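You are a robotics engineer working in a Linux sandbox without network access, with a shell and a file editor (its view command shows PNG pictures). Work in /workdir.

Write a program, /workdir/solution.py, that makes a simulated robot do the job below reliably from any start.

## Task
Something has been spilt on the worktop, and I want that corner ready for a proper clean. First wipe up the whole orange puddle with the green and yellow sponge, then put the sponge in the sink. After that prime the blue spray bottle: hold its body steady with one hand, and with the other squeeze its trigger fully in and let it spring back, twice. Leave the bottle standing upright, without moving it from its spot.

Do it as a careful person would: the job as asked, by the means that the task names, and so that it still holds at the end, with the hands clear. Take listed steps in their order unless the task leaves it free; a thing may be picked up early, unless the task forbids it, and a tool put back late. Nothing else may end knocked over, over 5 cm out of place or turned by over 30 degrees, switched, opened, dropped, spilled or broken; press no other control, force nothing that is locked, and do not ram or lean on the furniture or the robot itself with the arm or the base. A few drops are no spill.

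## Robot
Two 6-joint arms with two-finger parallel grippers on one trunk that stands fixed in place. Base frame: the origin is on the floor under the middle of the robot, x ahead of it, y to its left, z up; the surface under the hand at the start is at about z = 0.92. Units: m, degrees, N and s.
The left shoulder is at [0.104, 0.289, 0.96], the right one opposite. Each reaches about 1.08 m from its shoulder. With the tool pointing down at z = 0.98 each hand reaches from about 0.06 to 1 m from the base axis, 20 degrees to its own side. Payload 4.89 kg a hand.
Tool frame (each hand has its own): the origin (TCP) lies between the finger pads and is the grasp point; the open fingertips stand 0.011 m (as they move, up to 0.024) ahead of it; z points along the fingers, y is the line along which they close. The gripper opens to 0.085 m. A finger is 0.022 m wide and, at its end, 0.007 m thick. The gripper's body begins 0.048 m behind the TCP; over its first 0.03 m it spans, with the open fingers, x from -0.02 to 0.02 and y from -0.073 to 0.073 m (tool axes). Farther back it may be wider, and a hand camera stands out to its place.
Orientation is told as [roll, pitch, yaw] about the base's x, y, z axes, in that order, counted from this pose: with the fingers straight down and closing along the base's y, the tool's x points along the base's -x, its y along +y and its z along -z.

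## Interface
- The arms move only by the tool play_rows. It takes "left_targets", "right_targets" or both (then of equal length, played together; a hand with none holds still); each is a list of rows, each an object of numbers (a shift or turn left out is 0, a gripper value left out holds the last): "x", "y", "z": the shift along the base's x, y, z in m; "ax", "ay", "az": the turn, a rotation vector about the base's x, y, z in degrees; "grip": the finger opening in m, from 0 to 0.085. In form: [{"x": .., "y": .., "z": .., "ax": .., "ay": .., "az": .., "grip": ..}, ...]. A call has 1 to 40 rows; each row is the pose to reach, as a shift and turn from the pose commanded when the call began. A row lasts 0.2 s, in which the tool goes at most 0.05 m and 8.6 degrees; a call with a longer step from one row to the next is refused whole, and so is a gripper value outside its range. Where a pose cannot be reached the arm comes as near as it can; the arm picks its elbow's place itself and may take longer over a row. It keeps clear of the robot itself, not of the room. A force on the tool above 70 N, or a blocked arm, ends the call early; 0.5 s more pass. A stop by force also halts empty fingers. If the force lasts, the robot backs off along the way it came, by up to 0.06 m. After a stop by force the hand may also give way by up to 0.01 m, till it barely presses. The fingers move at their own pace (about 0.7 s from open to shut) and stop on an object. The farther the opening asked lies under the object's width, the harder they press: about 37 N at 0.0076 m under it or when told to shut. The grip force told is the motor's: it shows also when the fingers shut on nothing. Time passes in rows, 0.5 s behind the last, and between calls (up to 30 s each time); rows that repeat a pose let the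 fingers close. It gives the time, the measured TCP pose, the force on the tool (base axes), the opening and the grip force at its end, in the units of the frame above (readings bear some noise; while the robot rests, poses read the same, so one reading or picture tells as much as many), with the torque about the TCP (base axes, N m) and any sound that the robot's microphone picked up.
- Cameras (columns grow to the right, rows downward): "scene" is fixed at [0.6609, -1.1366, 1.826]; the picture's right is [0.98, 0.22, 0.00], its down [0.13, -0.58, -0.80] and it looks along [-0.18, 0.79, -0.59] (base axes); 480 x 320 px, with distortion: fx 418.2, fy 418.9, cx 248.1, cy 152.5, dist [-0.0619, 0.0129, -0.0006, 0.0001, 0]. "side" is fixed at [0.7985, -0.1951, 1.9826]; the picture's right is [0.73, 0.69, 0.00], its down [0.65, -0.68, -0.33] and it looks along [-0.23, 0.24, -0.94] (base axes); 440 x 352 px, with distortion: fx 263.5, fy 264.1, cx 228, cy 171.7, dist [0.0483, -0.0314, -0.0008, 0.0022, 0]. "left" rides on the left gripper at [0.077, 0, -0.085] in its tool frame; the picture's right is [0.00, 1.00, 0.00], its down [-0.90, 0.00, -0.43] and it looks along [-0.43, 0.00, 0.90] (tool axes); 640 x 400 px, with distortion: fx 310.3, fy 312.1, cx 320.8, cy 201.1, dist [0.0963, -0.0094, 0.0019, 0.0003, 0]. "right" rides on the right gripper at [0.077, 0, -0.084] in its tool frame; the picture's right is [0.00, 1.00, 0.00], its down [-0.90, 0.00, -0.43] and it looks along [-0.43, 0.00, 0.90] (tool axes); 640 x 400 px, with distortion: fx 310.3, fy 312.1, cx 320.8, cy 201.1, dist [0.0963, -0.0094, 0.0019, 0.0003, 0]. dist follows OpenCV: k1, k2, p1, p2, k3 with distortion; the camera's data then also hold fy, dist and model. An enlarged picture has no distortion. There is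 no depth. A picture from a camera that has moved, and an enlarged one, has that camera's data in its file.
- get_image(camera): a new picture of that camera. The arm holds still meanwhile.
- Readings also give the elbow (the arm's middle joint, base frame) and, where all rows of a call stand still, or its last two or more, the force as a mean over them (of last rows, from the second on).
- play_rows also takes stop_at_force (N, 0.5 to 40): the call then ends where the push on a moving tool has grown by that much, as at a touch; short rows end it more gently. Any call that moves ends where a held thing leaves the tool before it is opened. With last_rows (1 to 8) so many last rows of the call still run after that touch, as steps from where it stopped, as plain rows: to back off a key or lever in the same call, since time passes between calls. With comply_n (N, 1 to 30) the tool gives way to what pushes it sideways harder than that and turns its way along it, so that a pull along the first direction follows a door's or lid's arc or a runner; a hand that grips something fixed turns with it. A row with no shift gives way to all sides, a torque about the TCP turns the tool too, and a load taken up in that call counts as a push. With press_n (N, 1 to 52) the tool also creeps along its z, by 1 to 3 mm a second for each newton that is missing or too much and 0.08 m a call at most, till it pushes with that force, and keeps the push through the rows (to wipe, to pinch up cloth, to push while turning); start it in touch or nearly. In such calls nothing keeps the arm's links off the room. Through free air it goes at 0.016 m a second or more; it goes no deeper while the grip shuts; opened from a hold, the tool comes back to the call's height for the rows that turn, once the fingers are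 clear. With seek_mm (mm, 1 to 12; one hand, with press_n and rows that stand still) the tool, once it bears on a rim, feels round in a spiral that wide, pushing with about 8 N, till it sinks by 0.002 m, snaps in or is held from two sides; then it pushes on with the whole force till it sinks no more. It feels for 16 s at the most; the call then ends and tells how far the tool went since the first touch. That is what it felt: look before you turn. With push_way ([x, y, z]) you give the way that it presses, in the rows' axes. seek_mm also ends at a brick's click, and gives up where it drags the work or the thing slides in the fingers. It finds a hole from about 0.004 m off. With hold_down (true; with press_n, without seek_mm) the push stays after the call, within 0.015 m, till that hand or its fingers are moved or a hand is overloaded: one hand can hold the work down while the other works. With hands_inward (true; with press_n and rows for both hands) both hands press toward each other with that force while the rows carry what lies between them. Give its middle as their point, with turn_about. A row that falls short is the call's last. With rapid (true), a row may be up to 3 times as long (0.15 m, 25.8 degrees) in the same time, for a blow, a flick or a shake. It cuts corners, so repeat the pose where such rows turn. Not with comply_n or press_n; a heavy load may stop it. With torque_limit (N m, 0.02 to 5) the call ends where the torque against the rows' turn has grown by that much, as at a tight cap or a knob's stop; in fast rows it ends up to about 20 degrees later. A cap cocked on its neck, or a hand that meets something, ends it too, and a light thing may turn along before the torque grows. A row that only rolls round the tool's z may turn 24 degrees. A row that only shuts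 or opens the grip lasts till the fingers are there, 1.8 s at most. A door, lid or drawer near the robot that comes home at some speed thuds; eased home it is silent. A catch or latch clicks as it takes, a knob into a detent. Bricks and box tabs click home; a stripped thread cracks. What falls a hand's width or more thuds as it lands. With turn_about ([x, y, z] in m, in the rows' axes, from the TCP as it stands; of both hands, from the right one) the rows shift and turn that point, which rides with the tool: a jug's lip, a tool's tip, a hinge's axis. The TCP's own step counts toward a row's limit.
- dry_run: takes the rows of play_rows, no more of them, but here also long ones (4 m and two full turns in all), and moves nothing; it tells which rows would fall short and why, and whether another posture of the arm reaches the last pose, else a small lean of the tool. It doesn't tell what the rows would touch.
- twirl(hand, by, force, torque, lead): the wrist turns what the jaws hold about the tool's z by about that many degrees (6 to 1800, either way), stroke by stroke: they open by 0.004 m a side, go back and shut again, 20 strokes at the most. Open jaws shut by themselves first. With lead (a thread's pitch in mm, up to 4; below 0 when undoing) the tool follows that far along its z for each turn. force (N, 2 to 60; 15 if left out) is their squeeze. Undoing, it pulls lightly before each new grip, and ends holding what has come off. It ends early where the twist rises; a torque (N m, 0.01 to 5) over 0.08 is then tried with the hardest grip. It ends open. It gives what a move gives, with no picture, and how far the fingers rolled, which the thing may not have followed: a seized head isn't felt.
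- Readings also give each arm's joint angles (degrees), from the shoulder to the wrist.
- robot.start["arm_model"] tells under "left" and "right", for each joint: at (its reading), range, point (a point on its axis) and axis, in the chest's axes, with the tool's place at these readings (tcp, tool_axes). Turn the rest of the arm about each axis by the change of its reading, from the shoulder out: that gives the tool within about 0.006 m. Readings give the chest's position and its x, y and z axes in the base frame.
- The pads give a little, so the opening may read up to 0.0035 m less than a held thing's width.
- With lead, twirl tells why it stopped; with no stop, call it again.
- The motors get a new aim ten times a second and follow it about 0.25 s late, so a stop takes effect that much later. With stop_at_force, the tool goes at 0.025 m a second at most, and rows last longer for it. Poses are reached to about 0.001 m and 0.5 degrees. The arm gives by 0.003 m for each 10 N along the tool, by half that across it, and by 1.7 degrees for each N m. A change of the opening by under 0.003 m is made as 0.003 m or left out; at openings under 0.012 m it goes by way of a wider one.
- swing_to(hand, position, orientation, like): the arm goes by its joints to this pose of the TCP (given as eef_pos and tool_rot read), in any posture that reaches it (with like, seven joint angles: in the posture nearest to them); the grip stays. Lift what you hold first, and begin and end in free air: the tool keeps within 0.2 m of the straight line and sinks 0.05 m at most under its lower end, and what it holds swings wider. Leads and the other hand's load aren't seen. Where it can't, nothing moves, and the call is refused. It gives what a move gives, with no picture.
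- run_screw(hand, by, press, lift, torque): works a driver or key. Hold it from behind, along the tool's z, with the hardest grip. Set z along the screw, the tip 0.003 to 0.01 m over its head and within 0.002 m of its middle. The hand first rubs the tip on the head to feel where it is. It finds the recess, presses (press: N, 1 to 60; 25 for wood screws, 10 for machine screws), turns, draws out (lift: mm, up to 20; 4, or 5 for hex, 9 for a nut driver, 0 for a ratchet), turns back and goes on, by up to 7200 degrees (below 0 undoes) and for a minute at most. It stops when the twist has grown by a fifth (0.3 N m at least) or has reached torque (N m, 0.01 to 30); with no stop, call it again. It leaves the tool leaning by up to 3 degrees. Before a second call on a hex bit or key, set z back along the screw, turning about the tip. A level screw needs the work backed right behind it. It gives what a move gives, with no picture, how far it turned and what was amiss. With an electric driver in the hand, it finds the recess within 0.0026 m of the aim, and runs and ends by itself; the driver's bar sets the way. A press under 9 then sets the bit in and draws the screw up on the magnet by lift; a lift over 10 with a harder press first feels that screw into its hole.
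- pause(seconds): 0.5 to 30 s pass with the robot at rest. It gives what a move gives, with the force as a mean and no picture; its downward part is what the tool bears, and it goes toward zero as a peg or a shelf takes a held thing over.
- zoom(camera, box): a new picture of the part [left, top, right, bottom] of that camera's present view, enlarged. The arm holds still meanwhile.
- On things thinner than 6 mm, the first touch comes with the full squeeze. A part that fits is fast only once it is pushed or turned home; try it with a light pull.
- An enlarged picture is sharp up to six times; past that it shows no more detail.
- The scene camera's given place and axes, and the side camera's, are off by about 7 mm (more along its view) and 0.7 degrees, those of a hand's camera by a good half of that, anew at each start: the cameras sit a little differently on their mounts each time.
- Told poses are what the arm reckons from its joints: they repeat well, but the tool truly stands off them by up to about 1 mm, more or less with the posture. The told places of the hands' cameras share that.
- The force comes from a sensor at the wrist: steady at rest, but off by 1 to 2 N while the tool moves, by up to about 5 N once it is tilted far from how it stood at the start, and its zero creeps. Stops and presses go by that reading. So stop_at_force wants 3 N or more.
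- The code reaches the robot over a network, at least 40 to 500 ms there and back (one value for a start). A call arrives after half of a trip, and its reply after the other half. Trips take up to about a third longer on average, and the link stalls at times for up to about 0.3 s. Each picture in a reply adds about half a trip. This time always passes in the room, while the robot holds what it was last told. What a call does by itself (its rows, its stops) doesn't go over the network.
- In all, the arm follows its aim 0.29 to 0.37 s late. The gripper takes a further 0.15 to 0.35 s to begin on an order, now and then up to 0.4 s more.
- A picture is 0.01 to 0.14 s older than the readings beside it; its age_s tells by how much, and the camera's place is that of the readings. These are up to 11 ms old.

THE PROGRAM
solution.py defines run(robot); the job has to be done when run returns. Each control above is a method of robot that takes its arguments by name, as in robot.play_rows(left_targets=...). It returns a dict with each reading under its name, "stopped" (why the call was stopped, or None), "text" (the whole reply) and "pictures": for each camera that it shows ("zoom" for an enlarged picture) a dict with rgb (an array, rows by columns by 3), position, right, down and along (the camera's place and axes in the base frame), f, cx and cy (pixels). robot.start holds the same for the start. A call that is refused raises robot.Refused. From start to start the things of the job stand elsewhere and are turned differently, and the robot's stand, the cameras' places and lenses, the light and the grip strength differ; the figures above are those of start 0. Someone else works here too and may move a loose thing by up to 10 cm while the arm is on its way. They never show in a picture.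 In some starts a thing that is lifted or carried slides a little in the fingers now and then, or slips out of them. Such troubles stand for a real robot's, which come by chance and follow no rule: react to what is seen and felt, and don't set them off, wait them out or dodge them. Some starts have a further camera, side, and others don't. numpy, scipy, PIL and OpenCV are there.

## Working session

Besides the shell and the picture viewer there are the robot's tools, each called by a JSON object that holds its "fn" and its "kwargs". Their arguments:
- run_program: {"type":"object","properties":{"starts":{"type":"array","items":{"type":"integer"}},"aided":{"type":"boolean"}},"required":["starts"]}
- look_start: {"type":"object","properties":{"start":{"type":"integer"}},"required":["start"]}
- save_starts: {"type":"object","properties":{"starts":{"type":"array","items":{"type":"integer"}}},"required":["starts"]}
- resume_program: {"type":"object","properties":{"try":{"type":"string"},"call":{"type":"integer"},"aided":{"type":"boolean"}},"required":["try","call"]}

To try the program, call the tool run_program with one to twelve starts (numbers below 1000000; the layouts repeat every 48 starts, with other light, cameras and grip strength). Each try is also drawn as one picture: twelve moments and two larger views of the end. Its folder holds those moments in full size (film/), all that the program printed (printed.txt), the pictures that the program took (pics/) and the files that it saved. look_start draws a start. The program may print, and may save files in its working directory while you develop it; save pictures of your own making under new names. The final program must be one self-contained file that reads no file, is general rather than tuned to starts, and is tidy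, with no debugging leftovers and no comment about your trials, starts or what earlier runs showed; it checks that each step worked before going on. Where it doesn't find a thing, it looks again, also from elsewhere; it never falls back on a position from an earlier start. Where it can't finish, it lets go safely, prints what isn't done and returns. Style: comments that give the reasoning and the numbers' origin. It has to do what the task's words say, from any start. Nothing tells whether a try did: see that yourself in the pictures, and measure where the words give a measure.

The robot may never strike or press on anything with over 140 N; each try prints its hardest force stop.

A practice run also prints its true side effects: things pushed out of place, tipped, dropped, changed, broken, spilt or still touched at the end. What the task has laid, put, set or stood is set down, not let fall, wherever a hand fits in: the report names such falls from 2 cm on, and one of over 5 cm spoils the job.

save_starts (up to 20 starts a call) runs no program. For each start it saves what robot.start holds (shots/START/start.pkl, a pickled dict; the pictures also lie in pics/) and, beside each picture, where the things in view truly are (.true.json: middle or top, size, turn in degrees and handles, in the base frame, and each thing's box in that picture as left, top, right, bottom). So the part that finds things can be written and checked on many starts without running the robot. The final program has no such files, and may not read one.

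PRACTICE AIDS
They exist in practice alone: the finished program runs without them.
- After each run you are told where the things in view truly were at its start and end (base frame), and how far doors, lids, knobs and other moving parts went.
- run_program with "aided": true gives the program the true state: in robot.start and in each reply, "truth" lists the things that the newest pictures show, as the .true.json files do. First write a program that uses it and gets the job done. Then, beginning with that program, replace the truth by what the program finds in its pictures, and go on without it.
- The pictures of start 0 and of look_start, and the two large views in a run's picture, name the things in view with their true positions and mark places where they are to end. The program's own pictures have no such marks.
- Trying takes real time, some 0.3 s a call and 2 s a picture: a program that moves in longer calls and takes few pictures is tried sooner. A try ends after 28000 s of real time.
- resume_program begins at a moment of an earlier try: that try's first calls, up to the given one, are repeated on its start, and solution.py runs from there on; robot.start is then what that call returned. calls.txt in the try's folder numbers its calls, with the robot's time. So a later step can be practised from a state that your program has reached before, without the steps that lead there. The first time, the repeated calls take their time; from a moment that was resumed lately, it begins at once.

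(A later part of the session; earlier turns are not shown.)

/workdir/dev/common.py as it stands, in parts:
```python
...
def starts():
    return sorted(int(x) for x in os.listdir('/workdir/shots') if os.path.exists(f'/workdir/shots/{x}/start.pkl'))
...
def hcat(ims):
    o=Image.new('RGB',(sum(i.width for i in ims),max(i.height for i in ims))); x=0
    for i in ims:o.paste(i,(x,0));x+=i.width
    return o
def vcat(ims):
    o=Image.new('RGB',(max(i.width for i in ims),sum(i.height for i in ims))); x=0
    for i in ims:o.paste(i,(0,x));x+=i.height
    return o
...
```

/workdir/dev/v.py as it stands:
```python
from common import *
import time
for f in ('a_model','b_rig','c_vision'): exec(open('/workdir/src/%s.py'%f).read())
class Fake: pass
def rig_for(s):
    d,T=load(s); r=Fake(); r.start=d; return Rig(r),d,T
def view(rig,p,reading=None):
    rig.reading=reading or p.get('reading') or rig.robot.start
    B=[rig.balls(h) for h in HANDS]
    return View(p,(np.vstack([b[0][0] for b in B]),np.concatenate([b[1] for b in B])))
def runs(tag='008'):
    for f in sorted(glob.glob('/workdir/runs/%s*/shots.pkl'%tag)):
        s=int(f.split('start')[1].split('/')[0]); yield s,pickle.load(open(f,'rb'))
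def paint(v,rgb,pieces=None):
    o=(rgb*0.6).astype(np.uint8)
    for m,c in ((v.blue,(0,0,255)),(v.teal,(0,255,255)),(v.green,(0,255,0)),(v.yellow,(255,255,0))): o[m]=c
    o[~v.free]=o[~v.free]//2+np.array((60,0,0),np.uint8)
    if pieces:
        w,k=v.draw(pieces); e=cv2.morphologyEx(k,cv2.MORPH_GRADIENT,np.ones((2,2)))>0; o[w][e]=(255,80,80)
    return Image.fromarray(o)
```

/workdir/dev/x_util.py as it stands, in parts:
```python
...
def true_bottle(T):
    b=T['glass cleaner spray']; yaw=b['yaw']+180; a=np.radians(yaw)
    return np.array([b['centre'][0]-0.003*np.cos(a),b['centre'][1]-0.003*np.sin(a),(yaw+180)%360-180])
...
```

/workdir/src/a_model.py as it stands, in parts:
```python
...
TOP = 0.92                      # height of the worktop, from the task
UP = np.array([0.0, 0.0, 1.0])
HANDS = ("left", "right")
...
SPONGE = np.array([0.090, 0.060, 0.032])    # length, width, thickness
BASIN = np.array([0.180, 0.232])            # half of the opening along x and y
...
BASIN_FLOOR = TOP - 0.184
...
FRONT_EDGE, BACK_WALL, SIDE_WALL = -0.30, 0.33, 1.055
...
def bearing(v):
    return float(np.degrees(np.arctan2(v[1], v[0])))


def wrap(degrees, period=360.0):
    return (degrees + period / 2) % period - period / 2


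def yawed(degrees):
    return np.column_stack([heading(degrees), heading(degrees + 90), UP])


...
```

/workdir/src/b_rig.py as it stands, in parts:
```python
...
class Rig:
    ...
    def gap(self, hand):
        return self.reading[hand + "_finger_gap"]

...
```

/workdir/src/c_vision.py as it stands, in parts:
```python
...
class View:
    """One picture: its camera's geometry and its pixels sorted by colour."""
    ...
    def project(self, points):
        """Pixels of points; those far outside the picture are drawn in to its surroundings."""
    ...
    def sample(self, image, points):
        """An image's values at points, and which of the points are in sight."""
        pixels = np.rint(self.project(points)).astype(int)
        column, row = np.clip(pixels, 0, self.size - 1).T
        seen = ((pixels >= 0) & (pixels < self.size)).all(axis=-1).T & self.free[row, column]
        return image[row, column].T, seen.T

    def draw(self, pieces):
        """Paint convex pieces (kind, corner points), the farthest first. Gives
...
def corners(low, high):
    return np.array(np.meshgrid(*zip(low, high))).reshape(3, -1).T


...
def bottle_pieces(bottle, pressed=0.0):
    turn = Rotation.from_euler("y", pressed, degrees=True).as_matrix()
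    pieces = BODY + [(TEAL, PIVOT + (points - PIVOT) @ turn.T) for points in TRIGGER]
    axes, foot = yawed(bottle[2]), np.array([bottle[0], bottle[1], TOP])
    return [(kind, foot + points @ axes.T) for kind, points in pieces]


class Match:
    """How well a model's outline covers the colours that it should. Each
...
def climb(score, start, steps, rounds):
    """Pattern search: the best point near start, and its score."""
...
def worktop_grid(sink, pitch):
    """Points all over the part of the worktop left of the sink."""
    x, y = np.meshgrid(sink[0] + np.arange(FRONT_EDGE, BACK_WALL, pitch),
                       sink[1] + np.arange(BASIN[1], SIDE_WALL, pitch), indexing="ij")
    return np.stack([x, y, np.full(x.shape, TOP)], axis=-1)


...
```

View /workdir/dev/a.png

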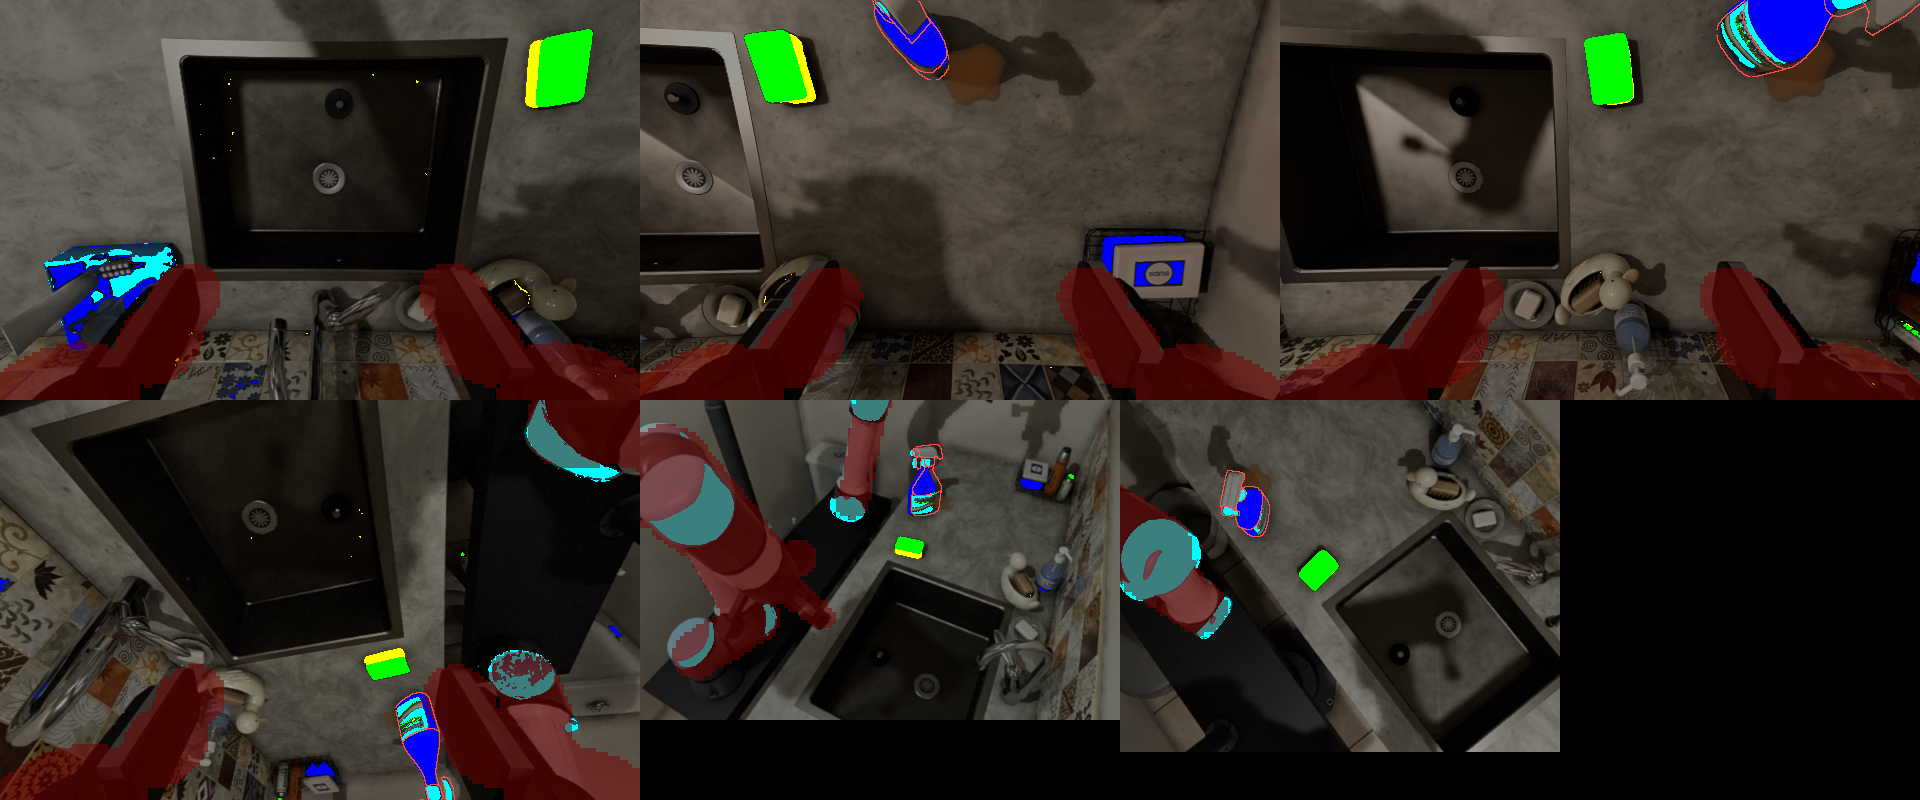

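```bash
cd /workdir; cat >> src/c_vision.py <<'E'


class Sponge:
    """The sponge at rest: the middle of its underside, the way that its longer
    level side points, and its length, width and height as it lies."""

    def __init__(self, foot, yaw, size):
        self.foot, self.yaw, self.size = np.array(foot, float), yaw, np.array(size)

    def pieces(self):
        half = self.size / 2
        cut = [corners((-x, -y, 0), (x, y, self.size[2]))       # its corners are rounded
               for x, y in ((half[0], half[1] - 0.004), (half[0] - 0.004, half[1]))]
        return [(1, self.foot + np.vstack(cut) @ yawed(self.yaw).T)]


def sponge_table(view):
    return [np.where(view.green | view.yellow, 1.0, np.where(view.dark, -0.1, -1.0))]


def fit_sponge(views, sink):
    """The sponge, on the worktop or in the sink and on whichever face it lies."""
    x, y = np.meshgrid(sink[0] + np.arange(FRONT_EDGE, BACK_WALL, 0.005),
                       sink[1] + np.arange(-0.5, SIDE_WALL, 0.005), indexing="ij")
    in_basin = (abs(x - sink[0]) < BASIN[0]) & (abs(y - sink[1]) < BASIN[1])
    places = np.stack([x, y, np.where(in_basin, BASIN_FLOOR, TOP)], axis=-1)
    votes = np.zeros(x.shape)
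    for view in views:
        ours, seen = view.sample(view.green | view.yellow, places + 0.02 * UP)
        # The basin's floor is in sight only through its opening.
        through = places + (view.origin - places) * ((TOP - BASIN_FLOOR) / (view.origin[2] - BASIN_FLOOR))
        seen &= ~in_basin | (abs(through[..., :2] - sink) < BASIN).all(axis=-1)
        votes += seen * (ours - 0.2)
    place = places[np.unravel_index(cv2.blur(votes, (11, 11)).argmax(), x.shape)]
    match = Match(views, sponge_table, place)
    found = []
    for order, odds in (((0, 1, 2), 1.0), ((0, 2, 1), 0.95), ((1, 2, 0), 0.9)):     # flat is likeliest
        def make(pose):
            return Sponge((pose[0], pose[1], place[2]), wrap(pose[2], 180), SPONGE[list(order)])

        def score(pose):
            return match(make(pose).pieces())

        seed = max(((place[0], place[1], yaw) for yaw in range(0, 180, 20)), key=score)
        pose, value = climb(score, seed, (0.008, 0.008, 12), 5)
        found.append((odds * value, make(pose)))
    sponge = max(found, key=lambda entry: entry[0])[1]
    right = expected = 0.0
    for view, area in zip(views, match.areas):
        window, kinds = view.draw(sponge.pieces())
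        part = (kinds > 0) & view.free[window] & ~view.dark[window]
        right, expected = right + area * (part & (view.green | view.yellow)[window]).sum(), expected + area * part.sum()
    return sponge, right / max(expected, 1e-6), expected, [round(f[0]) for f in found]


def hide(view, pieces, margin):
    window, kinds = view.draw(pieces)
    mask = np.zeros(view.free.shape, np.uint8)
    mask[window] = kinds
    view.free = view.free & (cv2.dilate(mask, np.ones((2 * margin + 1,) * 2)) == 0)
E
cd dev; cat > t5.py <<'E'
from v import *
def true_sponge(T):
    c=np.array(T['sponge']['corners'])[:,:2]; e=[c[1]-c[0],c[3]-c[0],c[2]-c[0]]; e.sort(key=np.linalg.norm)
    return np.array(T['sponge']['centre']),wrap(bearing(e[1]),180)
ims=[]
for s,S in runs():
    rig,d,T=rig_for(s); sink=np.array(T['sink']['top'][:2]); b=true_bottle(T); c,yaw=true_sponge(T)
    V={n:view(rig,p) for n,p in S.items()}
    for v in V.values(): hide(v,bottle_pieces(b),3)
    for names in (['l1','l2','r2'],['l2'],['scene']):
        t=time.time(); p,*q=fit_sponge([V[n] for n in names],sink)
        print(s,names,((p.foot-c)[:2]*1000).round(),round(wrap(p.yaw-yaw,180)),p.size,np.round(q[:2],2),q[2],'%.1fs'%(time.time()-t))
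    G=worktop_grid(sink,0.002)[:170,100:310]
    row=[]
    for n in ('l1','l2','r2','scene'):
        v=V[n]; a,seen=v.sample(v.red,G); bb,_=v.sample(v.cold,G)
        if seen.sum()<10: row.append(Image.new('RGB',(210,170)));continue
        a=a-np.median(a[seen]); bb=bb-np.median(bb[seen])
        o=np.zeros(G.shape[:2]+(3,),np.uint8); w=a-0.0*bb
        o[:]=np.clip(w*400+40,0,255)[...,None]; o[w>0.12]=(0,120,0); o[w>0.17]=(200,200,0); o[w>0.22]=(255,120,0); o[w>0.28]=(255,0,0); o[~seen]=(0,0,90)
        row.append(Image.fromarray(o[::-1,::-1]))
    ims.append(hcat(row))
hcat([vcat(ims[:6]),vcat(ims[6:])]).save('a.png')
for tag,ns in (('005',('over','down')),('006',('open','left'))):
  for s,S in runs(tag):
    rig,d,T=rig_for(s); sink=np.array(T['sink']['top'][:2])
    for n in ns:
        TT={t['name']:t for t in S[n]['truth']}; c,yaw=true_sponge(TT)
        p,*q=fit_sponge([view(rig,S[n])],sink); print(n,((p.foot-c)*1000).round(),round(wrap(p.yaw-yaw,180)),p.size,q)
E
python t5.py
```

```text
13 ['l1', 'l2', 'r2'] [-1.  4.] -1 [0.09  0.06  0.032] [  0.99 173.75] [178, 124, 106] 0.1s
13 ['l2'] [0. 5.] -2 [0.09  0.06  0.032] [ 1.   86.16] [94, 64, 55] 0.0s
13 ['scene'] [8. 5.] -4 [0.09  0.06  0.032] [ 0.89 59.9 ] [47, 38, 33] 0.0s
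14 ['l1', 'l2', 'r2'] [-4.  1.] 1 [0.09  0.06  0.032] [  0.97 302.21] [281, 192, 128] 0.1s
14 ['l2'] [-6.  1.] 1 [0.09  0.06  0.032] [ 1.   86.35] [86, 53, 43] 0.0s
14 ['scene'] [-10.  -9.] 8 [0.09  0.06  0.032] [ 0.88 66.  ] [50, 47, 23] 0.0s
15 ['l1', 'l2', 'r2'] [ 4. -1.] 0 [0.09  0.06  0.032] [  0.96 298.43] [276, 181, 111] 0.1s
15 ['l2'] [ 6. -2.] 1 [0.09  0.06  0.032] [ 1.   79.99] [80, 47, 37] 0.0s
15 ['scene'] [13.  7.] -2 [0.09  0.06  0.032] [ 0.97 67.28] [63, 56, 38] 0.0s
2 ['l1', 'l2', 'r2'] [-1.  2.] 2 [0.09  0.06  0.032] [  0.98 251.11] [240, 142, 101] 0.1s
2 ['l2'] [-1.  2.] 2 [0.09  0.06  0.032] [ 1.   74.79] [75, 44, 35] 0.0s
2 ['scene'] [ 6. 12.] 12 [0.09  0.06  0.032] [ 0.88 58.31] [44, 30, 12] 0.0s
23 ['l1', 'l2', 'r2'] [-0.  4.] 0 [0.09  0.06  0.032] [  0.96 286.23] [263, 170, 128] 0.1s
23 ['l2'] [-1.  3.] -2 [0.09  0.06  0.032] [ 1.   74.64] [75, 46, 36] 0.0s
23 ['scene'] [10. 16.] 4 [0.09  0.06  0.032] [ 0.89 60.27] [47, 39, 23] 0.0s
27 ['l1', 'l2', 'r2'] [ 5. 13.] 0 [0.09  0.06  0.032] [  0.93 256.48] [220, 141, 114] 0.1s
27 ['l2'] [3. 8.] 1 [0.09  0.06  0.032] [ 0.97 69.51] [66, 48, 40] 0.0s
27 ['scene'] [ -5. -13.] 3 [0.09  0.06  0.032] [ 0.97 56.85] [53, 35, 40] 0.0s
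31 ['l1', 'l2', 'r2'] [-2.  0.] -1 [0.09  0.06  0.032] [  0.93 259.34] [226, 145, 89] 0.1s
31 ['l2'] [-2.  1.] 1 [0.09  0.06  0.032] [ 1.   85.36] [85, 56, 47] 0.0s
31 ['scene'] [-17.  26.] -1 [0.09  0.06  0.032] [ 0.82 70.96] [45, 42, 26] 0.0s
36 ['l1', 'l2', 'r2'] [3. 5.] 0 [0.09  0.06  0.032] [  0.96 227.76] [211, 122, 93] 0.1s
36 ['l2'] [3. 6.] 1 [0.09  0.06  0.032] [ 1.   71.16] [71, 44, 30] 0.0s
36 ['scene'] [-5.  3.] 8 [0.09  0.06  0.032] [ 0.87 67.5 ] [50, 43, 44] 0.0s
4 ['l1', 'l2', 'r2'] [-5. -2.] 2 [0.09  0.06  0.032] [  1.   165.06] [164, 111, 98] 0.1s
4 ['l2'] [-7. -3.] 1 [0.09  0.06  0.032] [ 1.   67.41] [67, 46, 37] 0.0s
4 ['scene'] [-30. -30.] 3 [0.09  0.06  0.032] [0.76 3.93] [2, 2, 0] 0.0s
44 ['l1', 'l2', 'r2'] [-3.  5.] -2 [0.09  0.06  0.032] [  0.94 278.3 ] [244, 149, 120] 0.1s
44 ['l2'] [-3.  5.] -2 [0.09  0.06  0.032] [  0.99 108.9 ] [107, 72, 65] 0.0s
44 ['scene'] [ 0. 35.] 0 [0.09  0.06  0.032] [ 1.   11.96] [12, 11, 9] 0.0s
7 ['l1', 'l2', 'r2'] [ 4. -2.] 0 [0.09  0.06  0.032] [  0.97 247.33] [233, 151, 114] 0.1s
7 ['l2'] [ 4. -2.] 0 [0.09  0.06  0.032] [ 0.99 68.25] [68, 45, 35] 0.0s
7 ['scene'] [-5. -7.] 6 [0.09  0.06  0.032] [ 0.88 51.55] [39, 29, 18] 0.0s
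8 ['l1', 'l2', 'r2'] [ 1. -2.] 0 [0.09  0.06  0.032] [  0.96 286.43] [261, 164, 95] 0.1s
8 ['l2'] [ 3. -3.] -2 [0.09  0.06  0.032] [ 1.   79.89] [80, 45, 37] 0.0s
8 ['scene'] [32.  5.] 16 [0.06  0.032 0.09 ] [ 0.86 39.93] [26, 20, 27] 0.0s
over [ -8.  -2. -16.] 0 [0.09  0.06  0.032] [np.float64(0.9981286024403023), np.float64(74.95491392681949), [75, 47, 50]]
down [ -8.  -2. -16.] 0 [0.09  0.06  0.032] [np.float64(0.998379408960915), np.float64(70.67603384871065), [79, 57, 54]]
open [ -7.  -1. -16.] -1 [0.09  0.06  0.032] [np.float64(0.9998145572554473), np.float64(38.55904400105964), [62, 46, 40]]
left [-10.  -1. -16.] 0 [0.09  0.06  0.032] [np.float64(0.9987129987129988), np.float64(73.82334931660425), [74, 45, 39]]
```

View /workdir/dev/a.png

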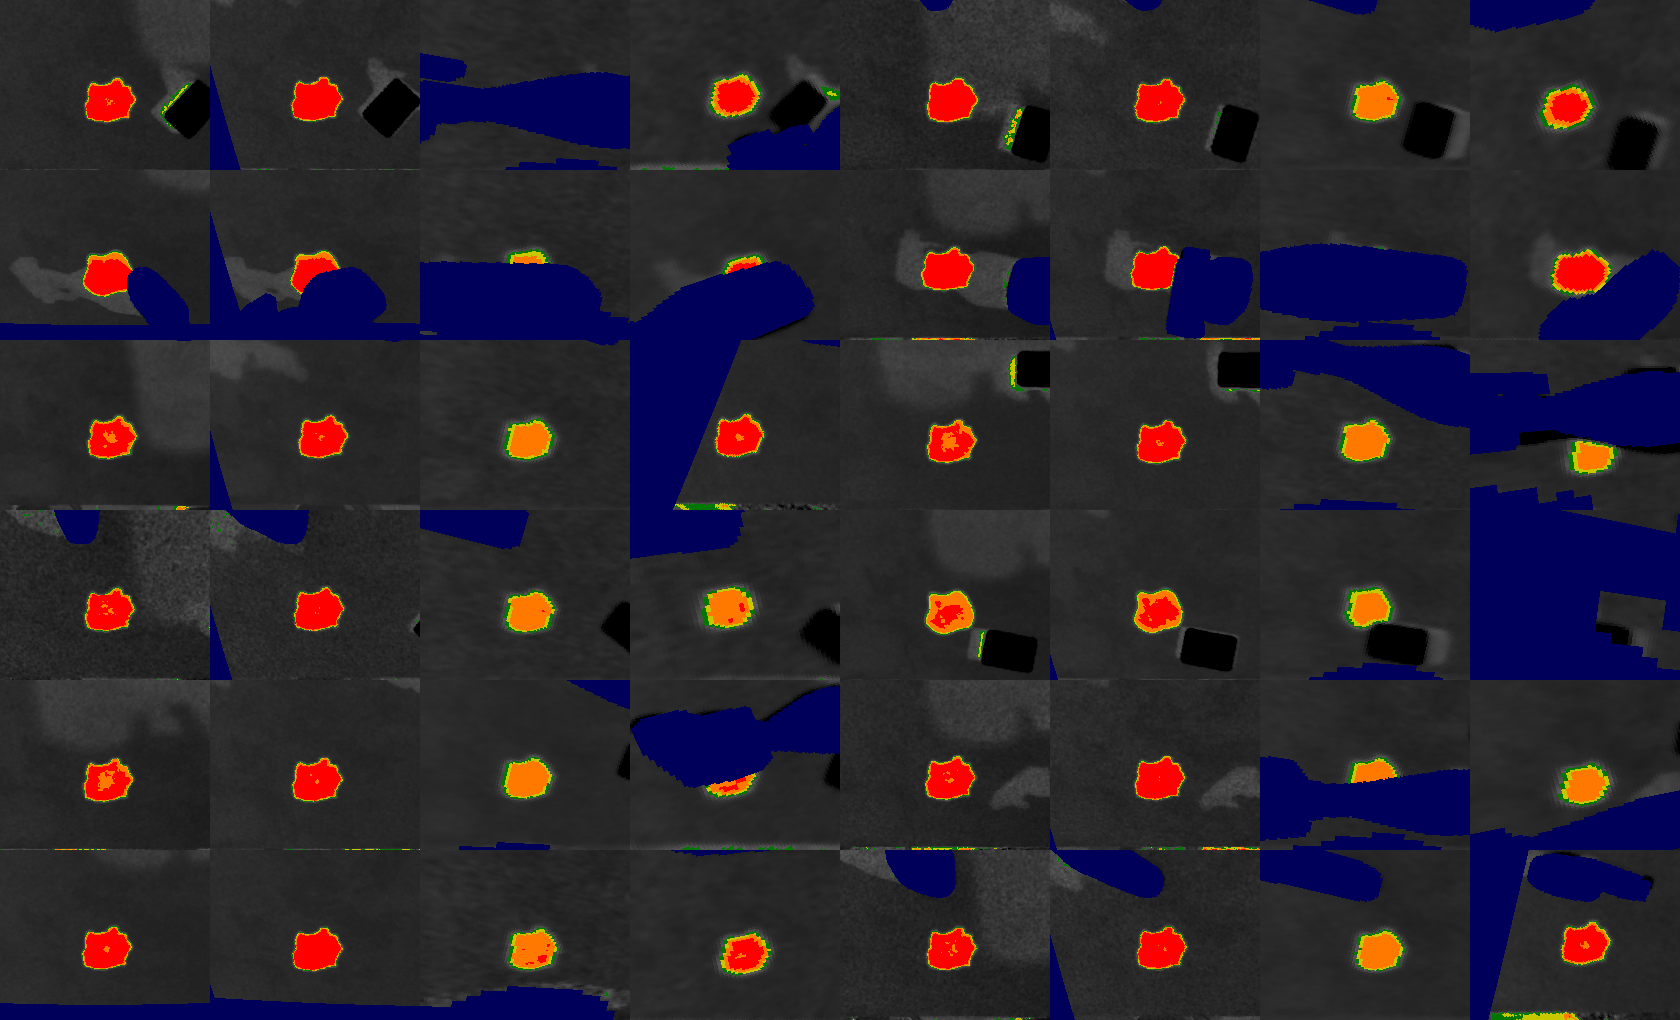

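```bash
cd /workdir/dev; cat > t6.py <<'E'
from v import *
rows=[];ims=[]
for s,S in runs():
    rig,d,T=rig_for(s)
    for n,h in (('l1','left'),('r1','right')):
        p=S[n]; rig.reading=p['reading']; tcp,R=rig.pose(h)
        print(s,h,((p['position']-tcp)@R*1000).round(1),(p['along']@R).round(3),(p['right']@R).round(3),round(p['f'],1),round(p['cx'],1),round(p['cy'],1),p['dist'][:2].round(3),rig.gap(h))
        v=View(p); im=Image.fromarray((255*(p['rgb']/255.)**0.6).astype(np.uint8)); D=ImageDraw.Draw(im)
        for sg in (-1,1):
            C=corners((-0.011,sg*0.0425,-0.026),(0.011,sg*0.0495,0.011))@R.T+tcp
            U=v.project(C)
            for u in U: D.ellipse([u[0]-1,u[1]-1,u[0]+1,u[1]+1],fill='red')
        ims.append(hcat([im.crop((70,230,230,400)),im.crop((410,230,570,400))]))
vcat([hcat(ims[i:i+6]) for i in range(0,24,6)]).save('a.png')
E
python t6.py
```

```text
13 left [ 76.8   0.5 -85. ] [-0.43  -0.     0.903] [-0.001  1.    -0.   ] 310.3 320.8 201.1 [ 0.096 -0.009] 0.0851
13 right [ 76.3  -0.9 -84.1] [-0.429 -0.     0.903] [-0.001  1.    -0.   ] 310.3 320.8 201.1 [ 0.096 -0.009] 0.0851
14 left [ 77.6  -0.  -85.2] [-0.43   0.     0.903] [ 0.  1. -0.] 310.3 320.8 201.1 [ 0.096 -0.009] 0.0852
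14 right [ 75.7   0.2 -83.9] [-0.431  0.001  0.902] [ 0.     1.    -0.001] 310.3 320.8 201.1 [ 0.096 -0.009] 0.0852
15 left [ 77.3  -0.3 -84.9] [-0.431 -0.001  0.902] [0.    1.    0.001] 310.3 320.8 201.1 [ 0.096 -0.009] 0.0852
15 right [ 76.5   1.  -84.1] [-0.43  -0.001  0.903] [-0.     1.     0.001] 310.3 320.8 201.1 [ 0.096 -0.009] 0.0852
2 left [ 77.4  -0.  -84.6] [-0.43  -0.     0.903] [0.001 1.    0.   ] 310.3 320.8 201.1 [ 0.096 -0.009] 0.0852
2 right [ 76.3   0.2 -84.1] [-0.431 -0.001  0.902] [-0.  1.  0.] 310.3 320.8 201.1 [ 0.096 -0.009] 0.0852
23 left [ 77.    0.6 -84.9] [-0.429 -0.     0.903] [0.001 1.    0.001] 310.3 320.8 201.1 [ 0.096 -0.009] 0.0853
23 right [ 75.7  -0.7 -83.8] [-0.43   0.     0.903] [0.001 1.    0.   ] 310.3 320.8 201.1 [ 0.096 -0.009] 0.0853
27 left [ 77.6   0.5 -85.2] [-0.429 -0.001  0.903] [0.    1.    0.001] 310.3 320.8 201.1 [ 0.096 -0.009] 0.0851
27 right [ 75.4  -0.2 -83.9] [-0.428 -0.001  0.904] [-0.001  1.     0.001] 310.3 320.8 201.1 [ 0.096 -0.009] 0.0851
31 left [ 76.7  -0.4 -84.9] [-0.429  0.001  0.903] [ 0.     1.    -0.001] 310.3 320.8 201.1 [ 0.096 -0.009] 0.0852
31 right [ 77.5   0.3 -84.3] [-0.43   0.002  0.903] [ 0.001  1.    -0.002] 310.3 320.8 201.1 [ 0.096 -0.009] 0.0852
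36 left [ 76.4  -0.2 -85.1] [-0.431  0.002  0.902] [ 0.001  1.    -0.001] 310.3 320.8 201.1 [ 0.096 -0.009] 0.0853
36 right [ 78.1  -0.6 -83.8] [-0.432  0.002  0.902] [ 0.     1.    -0.002] 310.3 320.8 201.1 [ 0.096 -0.009] 0.0853
4 left [ 76.6   0.6 -85.1] [-0.429  0.001  0.903] [ 0.001  1.    -0.001] 310.3 320.8 201.1 [ 0.096 -0.009] 0.0851
4 right [ 77.   -0.6 -84.2] [-0.43   0.001  0.903] [-0.     1.    -0.001] 310.3 320.8 201.1 [ 0.096 -0.009] 0.0851
44 left [ 76.5   0.1 -85.1] [-0.43  -0.001  0.903] [-0.     1.     0.001] 310.3 320.8 201.1 [ 0.096 -0.009] 0.0853
44 right [ 77.9  -0.4 -84. ] [-0.43  -0.     0.903] [-0.001  1.     0.   ] 310.3 320.8 201.1 [ 0.096 -0.009] 0.0853
7 left [ 76.5   0.3 -85. ] [-0.429 -0.     0.903] [-0.001  1.    -0.   ] 310.3 320.8 201.1 [ 0.096 -0.009] 0.0852
7 right [ 77.8  -0.8 -84. ] [-0.43  -0.     0.903] [-0.001  1.     0.   ] 310.3 320.8 201.1 [ 0.096 -0.009] 0.0852
8 left [ 76.8  -0.1 -85. ] [-0.43  -0.001  0.903] [0.001 1.    0.002] 310.3 320.8 201.1 [ 0.096 -0.009] 0.0851
8 right [ 76.9   1.3 -84.1] [-0.431 -0.001  0.903] [0.001 1.    0.001] 310.3 320.8 201.1 [ 0.096 -0.009] 0.0851
```

View /workdir/dev/a.png

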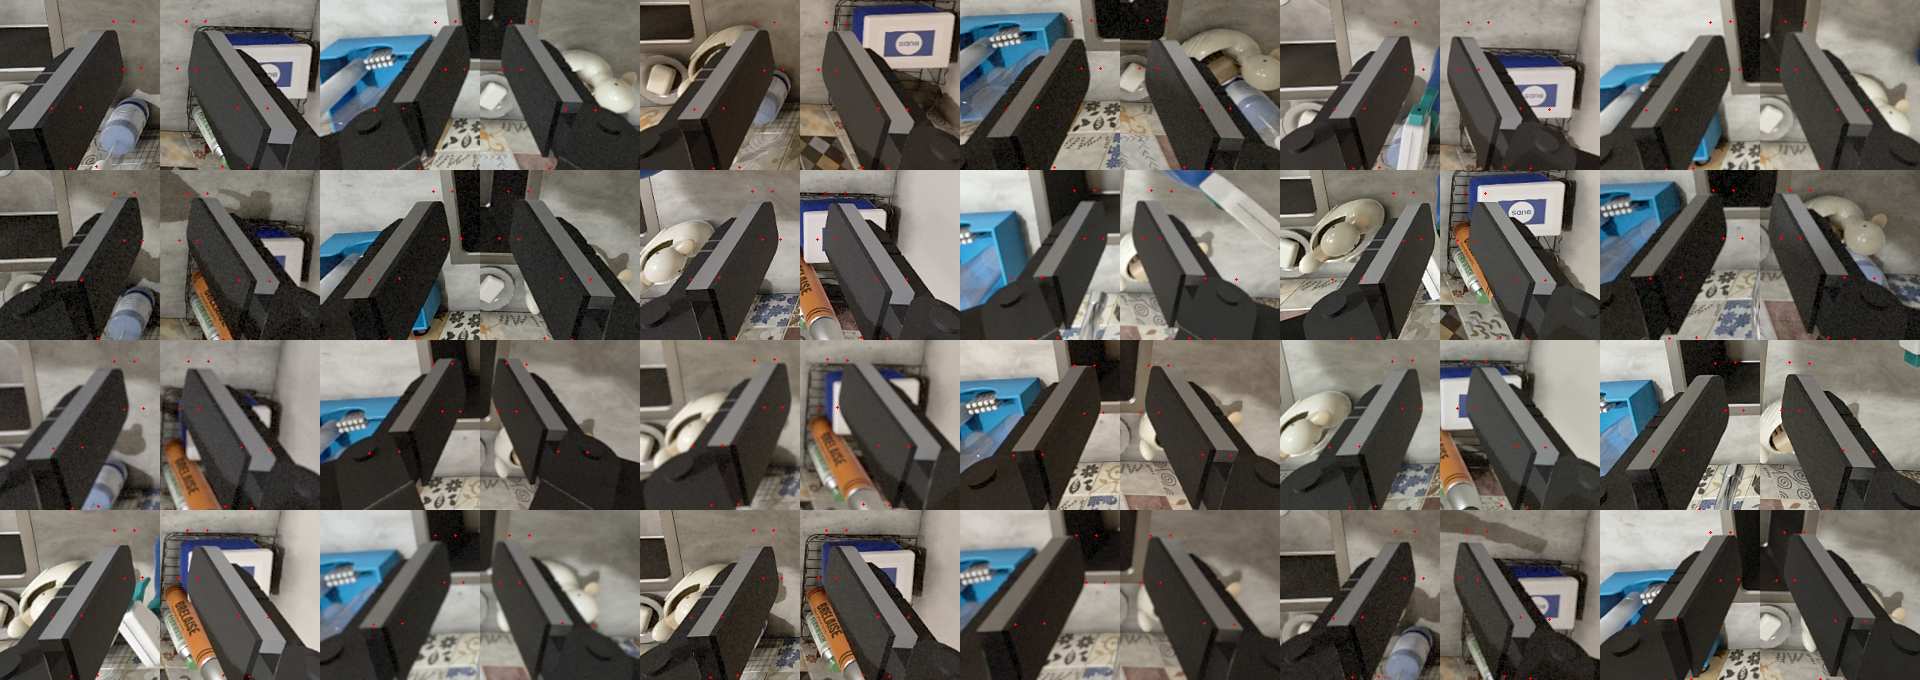

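```bash
cd /workdir/dev; cat > t7.py <<'E'
from v import *
def true_sponge(T):
    c=np.array(T['sponge']['corners'])[:,:2]; e=[c[1]-c[0],c[3]-c[0],c[2]-c[0]]; e.sort(key=np.linalg.norm)
    return np.array(T['sponge']['centre']),wrap(bearing(e[1]),180)
def pairs(w,tip,rear,g=0.0425,t=0.006,d=0.0008):
    P=[]
    for s in (-1,1):
        for z in np.linspace(rear+0.002,tip-0.004,14):
            P+=[((w,s*(g+d),z),(w-d,s*g,z)),((-w-d,s*g,z),(-w+d,s*g,z))]
        for x in np.linspace(-w+0.004,w-0.004,10): P.append(((x,s*g,tip+1.5*d),(x,s*g,tip-1.5*d)))
        for y in np.linspace(g+0.001,g+t-0.001,6): P.append(((w,s*y,rear+d),(w,s*y,rear-d)))
    return np.array(P)
def scorer(vs,P):
    def score(e):
        e=np.asarray(e); tot=0
        for v,tcp,R in vs:
            u=v.project((P-e[...,None,None,:])@R.T+tcp).astype(np.float32)
            L=cv2.remap(v.light,u.reshape(-1,P.shape[0]*2,2),None,cv2.INTER_LINEAR,borderMode=cv2.BORDER_REPLICATE).reshape(u.shape[:-1])
            tot=tot+np.tanh((L[...,0]-L[...,1])/0.6).mean(-1)
        return tot/len(vs)
    return score
G=np.stack(np.meshgrid(*[np.arange(-n,n+1e-6,0.001) for n in (0.012,0.010,0.016)]),-1).reshape(-1,3)
def fit(vs,P):
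    sc=scorer(vs,P); s=sc(G); e=G[s.argmax()]
    return climb(sc,e,[0.0005]*3,2)
def item(rig,p,h,reading):
    rig.reading=reading; return (View(p),)+rig.pose(h)
if __name__=='__main__':
    items=[]
    for s in starts()[:24]:
        rig,d,T=rig_for(s)
        for h in HANDS: items.append([item(rig,d['pictures'][h],h,d)])
    geo=np.array([0.011,0.008,-0.028])
    for it in range(3):
        P=pairs(*geo); F=[fit(vs,P) for vs in items]; E=np.array([f[0] for f in F])
        print(geo.round(4),'mean',(E.mean(0)*1000).round(1),'sd',(E.std(0)*1000).round(1),'score',np.mean([f[1] for f in F]).round(3),np.sort([f[1] for f in F])[:4].round(2))
        def tot(g):
            P=pairs(*g); return np.mean([climb(scorer(vs,P),e,[0.0005]*3,2)[1] for vs,e in zip(items[:16],E)])
        geo=climb(tot,geo,[0.001]*3,2)[0]
    print(geo)
E
time python t7.py
```

```text
[ 0.011  0.008 -0.028] mean [-2.1  0.3 -0.3] sd [2.8 2.5 4.4] score 0.745 [0.62 0.64 0.64 0.64]
[ 0.0115  0.01   -0.0285] mean [-2.   0.2  0.9] sd [2.8 2.6 4.4] score 0.84 [0.72 0.73 0.74 0.74]
[ 0.0115  0.01   -0.0285] mean [-2.   0.2  0.9] sd [2.8 2.6 4.4] score 0.84 [0.72 0.73 0.74 0.74]
[ 0.0115  0.01   -0.0285]
real	1m4.239s
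user	0m54.589s
sys	0m10.739s
```

```bash
cd /workdir/dev; cat > t8.py <<'E'
from t7 import *
P=pairs(0.0115,0.010,-0.0285)
rows=[]
for s,S in list(runs())+list(runs('005')):
    rig,d,T=rig_for(s); sink=np.array(T['sink']['top'][:2]); b=true_bottle(T); c,yaw=true_sponge(T)
    n='l2' if 'l2' in S else 'down'
    e0,q0=fit([item(rig,d['pictures']['left'],'left',d)],P)
    e1,q1=fit([item(rig,S[n],'left',S[n]['reading'])],P)
    out=[]
    for e in (0*e1,e1,e1+[0.002,0,-0.001]):
        v=view(rig,S[n]); v.origin=v.origin+rig.pose('left')[1]@e
        hide(v,bottle_pieces(b),3)
        p,*q=fit_sponge([v],sink); out.append((p.foot-c)[:2]*1000)
    rows.append(np.ravel(out))
    print(s,(e0*1000).round(1),(e1*1000).round(1),round(q0,2),round(q1,2),np.round(out).tolist())
print(np.mean(rows,0).round(1),np.std(rows,0).round(1))
rows=[]
for s in starts():
    rig,d,T=rig_for(s); sink=np.array(T['sink']['top'][:2]); c,yaw=true_sponge(T);b=true_bottle(T)
    for h in HANDS:
        v=view(rig,d['pictures'][h],d); hide(v,bottle_pieces(b),3)
        C=Sponge(np.r_[c[:2],TOP],yaw,SPONGE).pieces()[0][1]
        if not v.sample(v.free,C)[1].all(): continue
        e1,q1=fit([item(rig,d['pictures'][h],h,d)],P); out=[]
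        for e in (0*e1,e1,e1+[0.002,0,-0.001]):
            v=view(rig,d['pictures'][h],d); v.origin=v.origin+rig.pose(h)[1]@e
            hide(v,bottle_pieces(b),3)
            p,*q=fit_sponge([v],sink); out.append((p.foot-c)[:2]*1000)
        rows.append(np.ravel(out))
print(len(rows),np.mean(rows,0).round(1),np.std(rows,0).round(1))
E
time python t8.py
```

```text
13 [-7.2  1.2  9.8] [-7.2  1.5  9.5] 0.9 0.72 [[0.0, 5.0], [5.0, 3.0], [4.0, 4.0]]
14 [-3.   1.2  4. ] [-3.2  1.5  3.3] 0.79 0.8 [[-6.0, 1.0], [-3.0, 4.0], [-5.0, 3.0]]
15 [ 4.   4.5 -2.7] [ 4.   4.5 -2.2] 0.93 0.68 [[6.0, -2.0], [1.0, 0.0], [-1.0, 1.0]]
2 [-2.7 -1.   1.5] [-2.7 -1.5  1.5] 0.93 0.83 [[-1.0, 2.0], [3.0, 2.0], [1.0, 2.0]]
23 [-1.5 -0.   2.5] [-1.2 -0.   2.3] 0.81 0.77 [[-1.0, 3.0], [-1.0, 3.0], [-1.0, 5.0]]
27 [ 1.8 -4.5 -2.5] [ 2.  -4.5 -2. ] 0.8 0.81 [[3.0, 8.0], [3.0, 4.0], [2.0, 3.0]]
31 [-4.5  2.7  4.8] [-4.2  2.5  5. ] 0.84 0.81 [[-2.0, 1.0], [2.0, 3.0], [-0.0, 3.0]]
36 [-4.5 -5.   3. ] [-4.5 -5.   3. ] 0.89 0.79 [[3.0, 6.0], [6.0, 1.0], [4.0, 1.0]]
4 [-1.7 -1.8  1.5] [-1.7 -2.   2. ] 0.87 0.73 [[-7.0, -3.0], [-5.0, -5.0], [-7.0, -5.0]]
44 [-1.2 -0.   5.8] [-1.2 -0.   6.3] 0.84 0.71 [[-3.0, 5.0], [-1.0, 3.0], [-3.0, 3.0]]
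7 [ 0.3 -0.3  3.8] [ 0.5 -0.3  3.8] 0.91 0.77 [[4.0, -2.0], [3.0, -1.0], [1.0, -1.0]]
8 [ 1.   2.7 -0.7] [ 1.   3.  -0.2] 0.92 0.81 [[3.0, -3.0], [2.0, 1.0], [-0.0, 1.0]]
1 [-5.   7.5  1.3] [-4.5  7.2 -0.2] 0.73 0.9 [[-8.0, -2.0], [0.0, 1.0], [-1.0, 2.0]]
[-0.8  1.4  1.   1.3 -0.8  1.5] [4.3 3.6 3.  2.4 3.1 2.3]
45 [-2.1 -1.3 -0.2 -0.  -1.8  0.1] [3.2 4.5 1.7 2.2 1.6 2.1]
real	0m49.051s
user	0m59.589s
sys	0m7.776s
```

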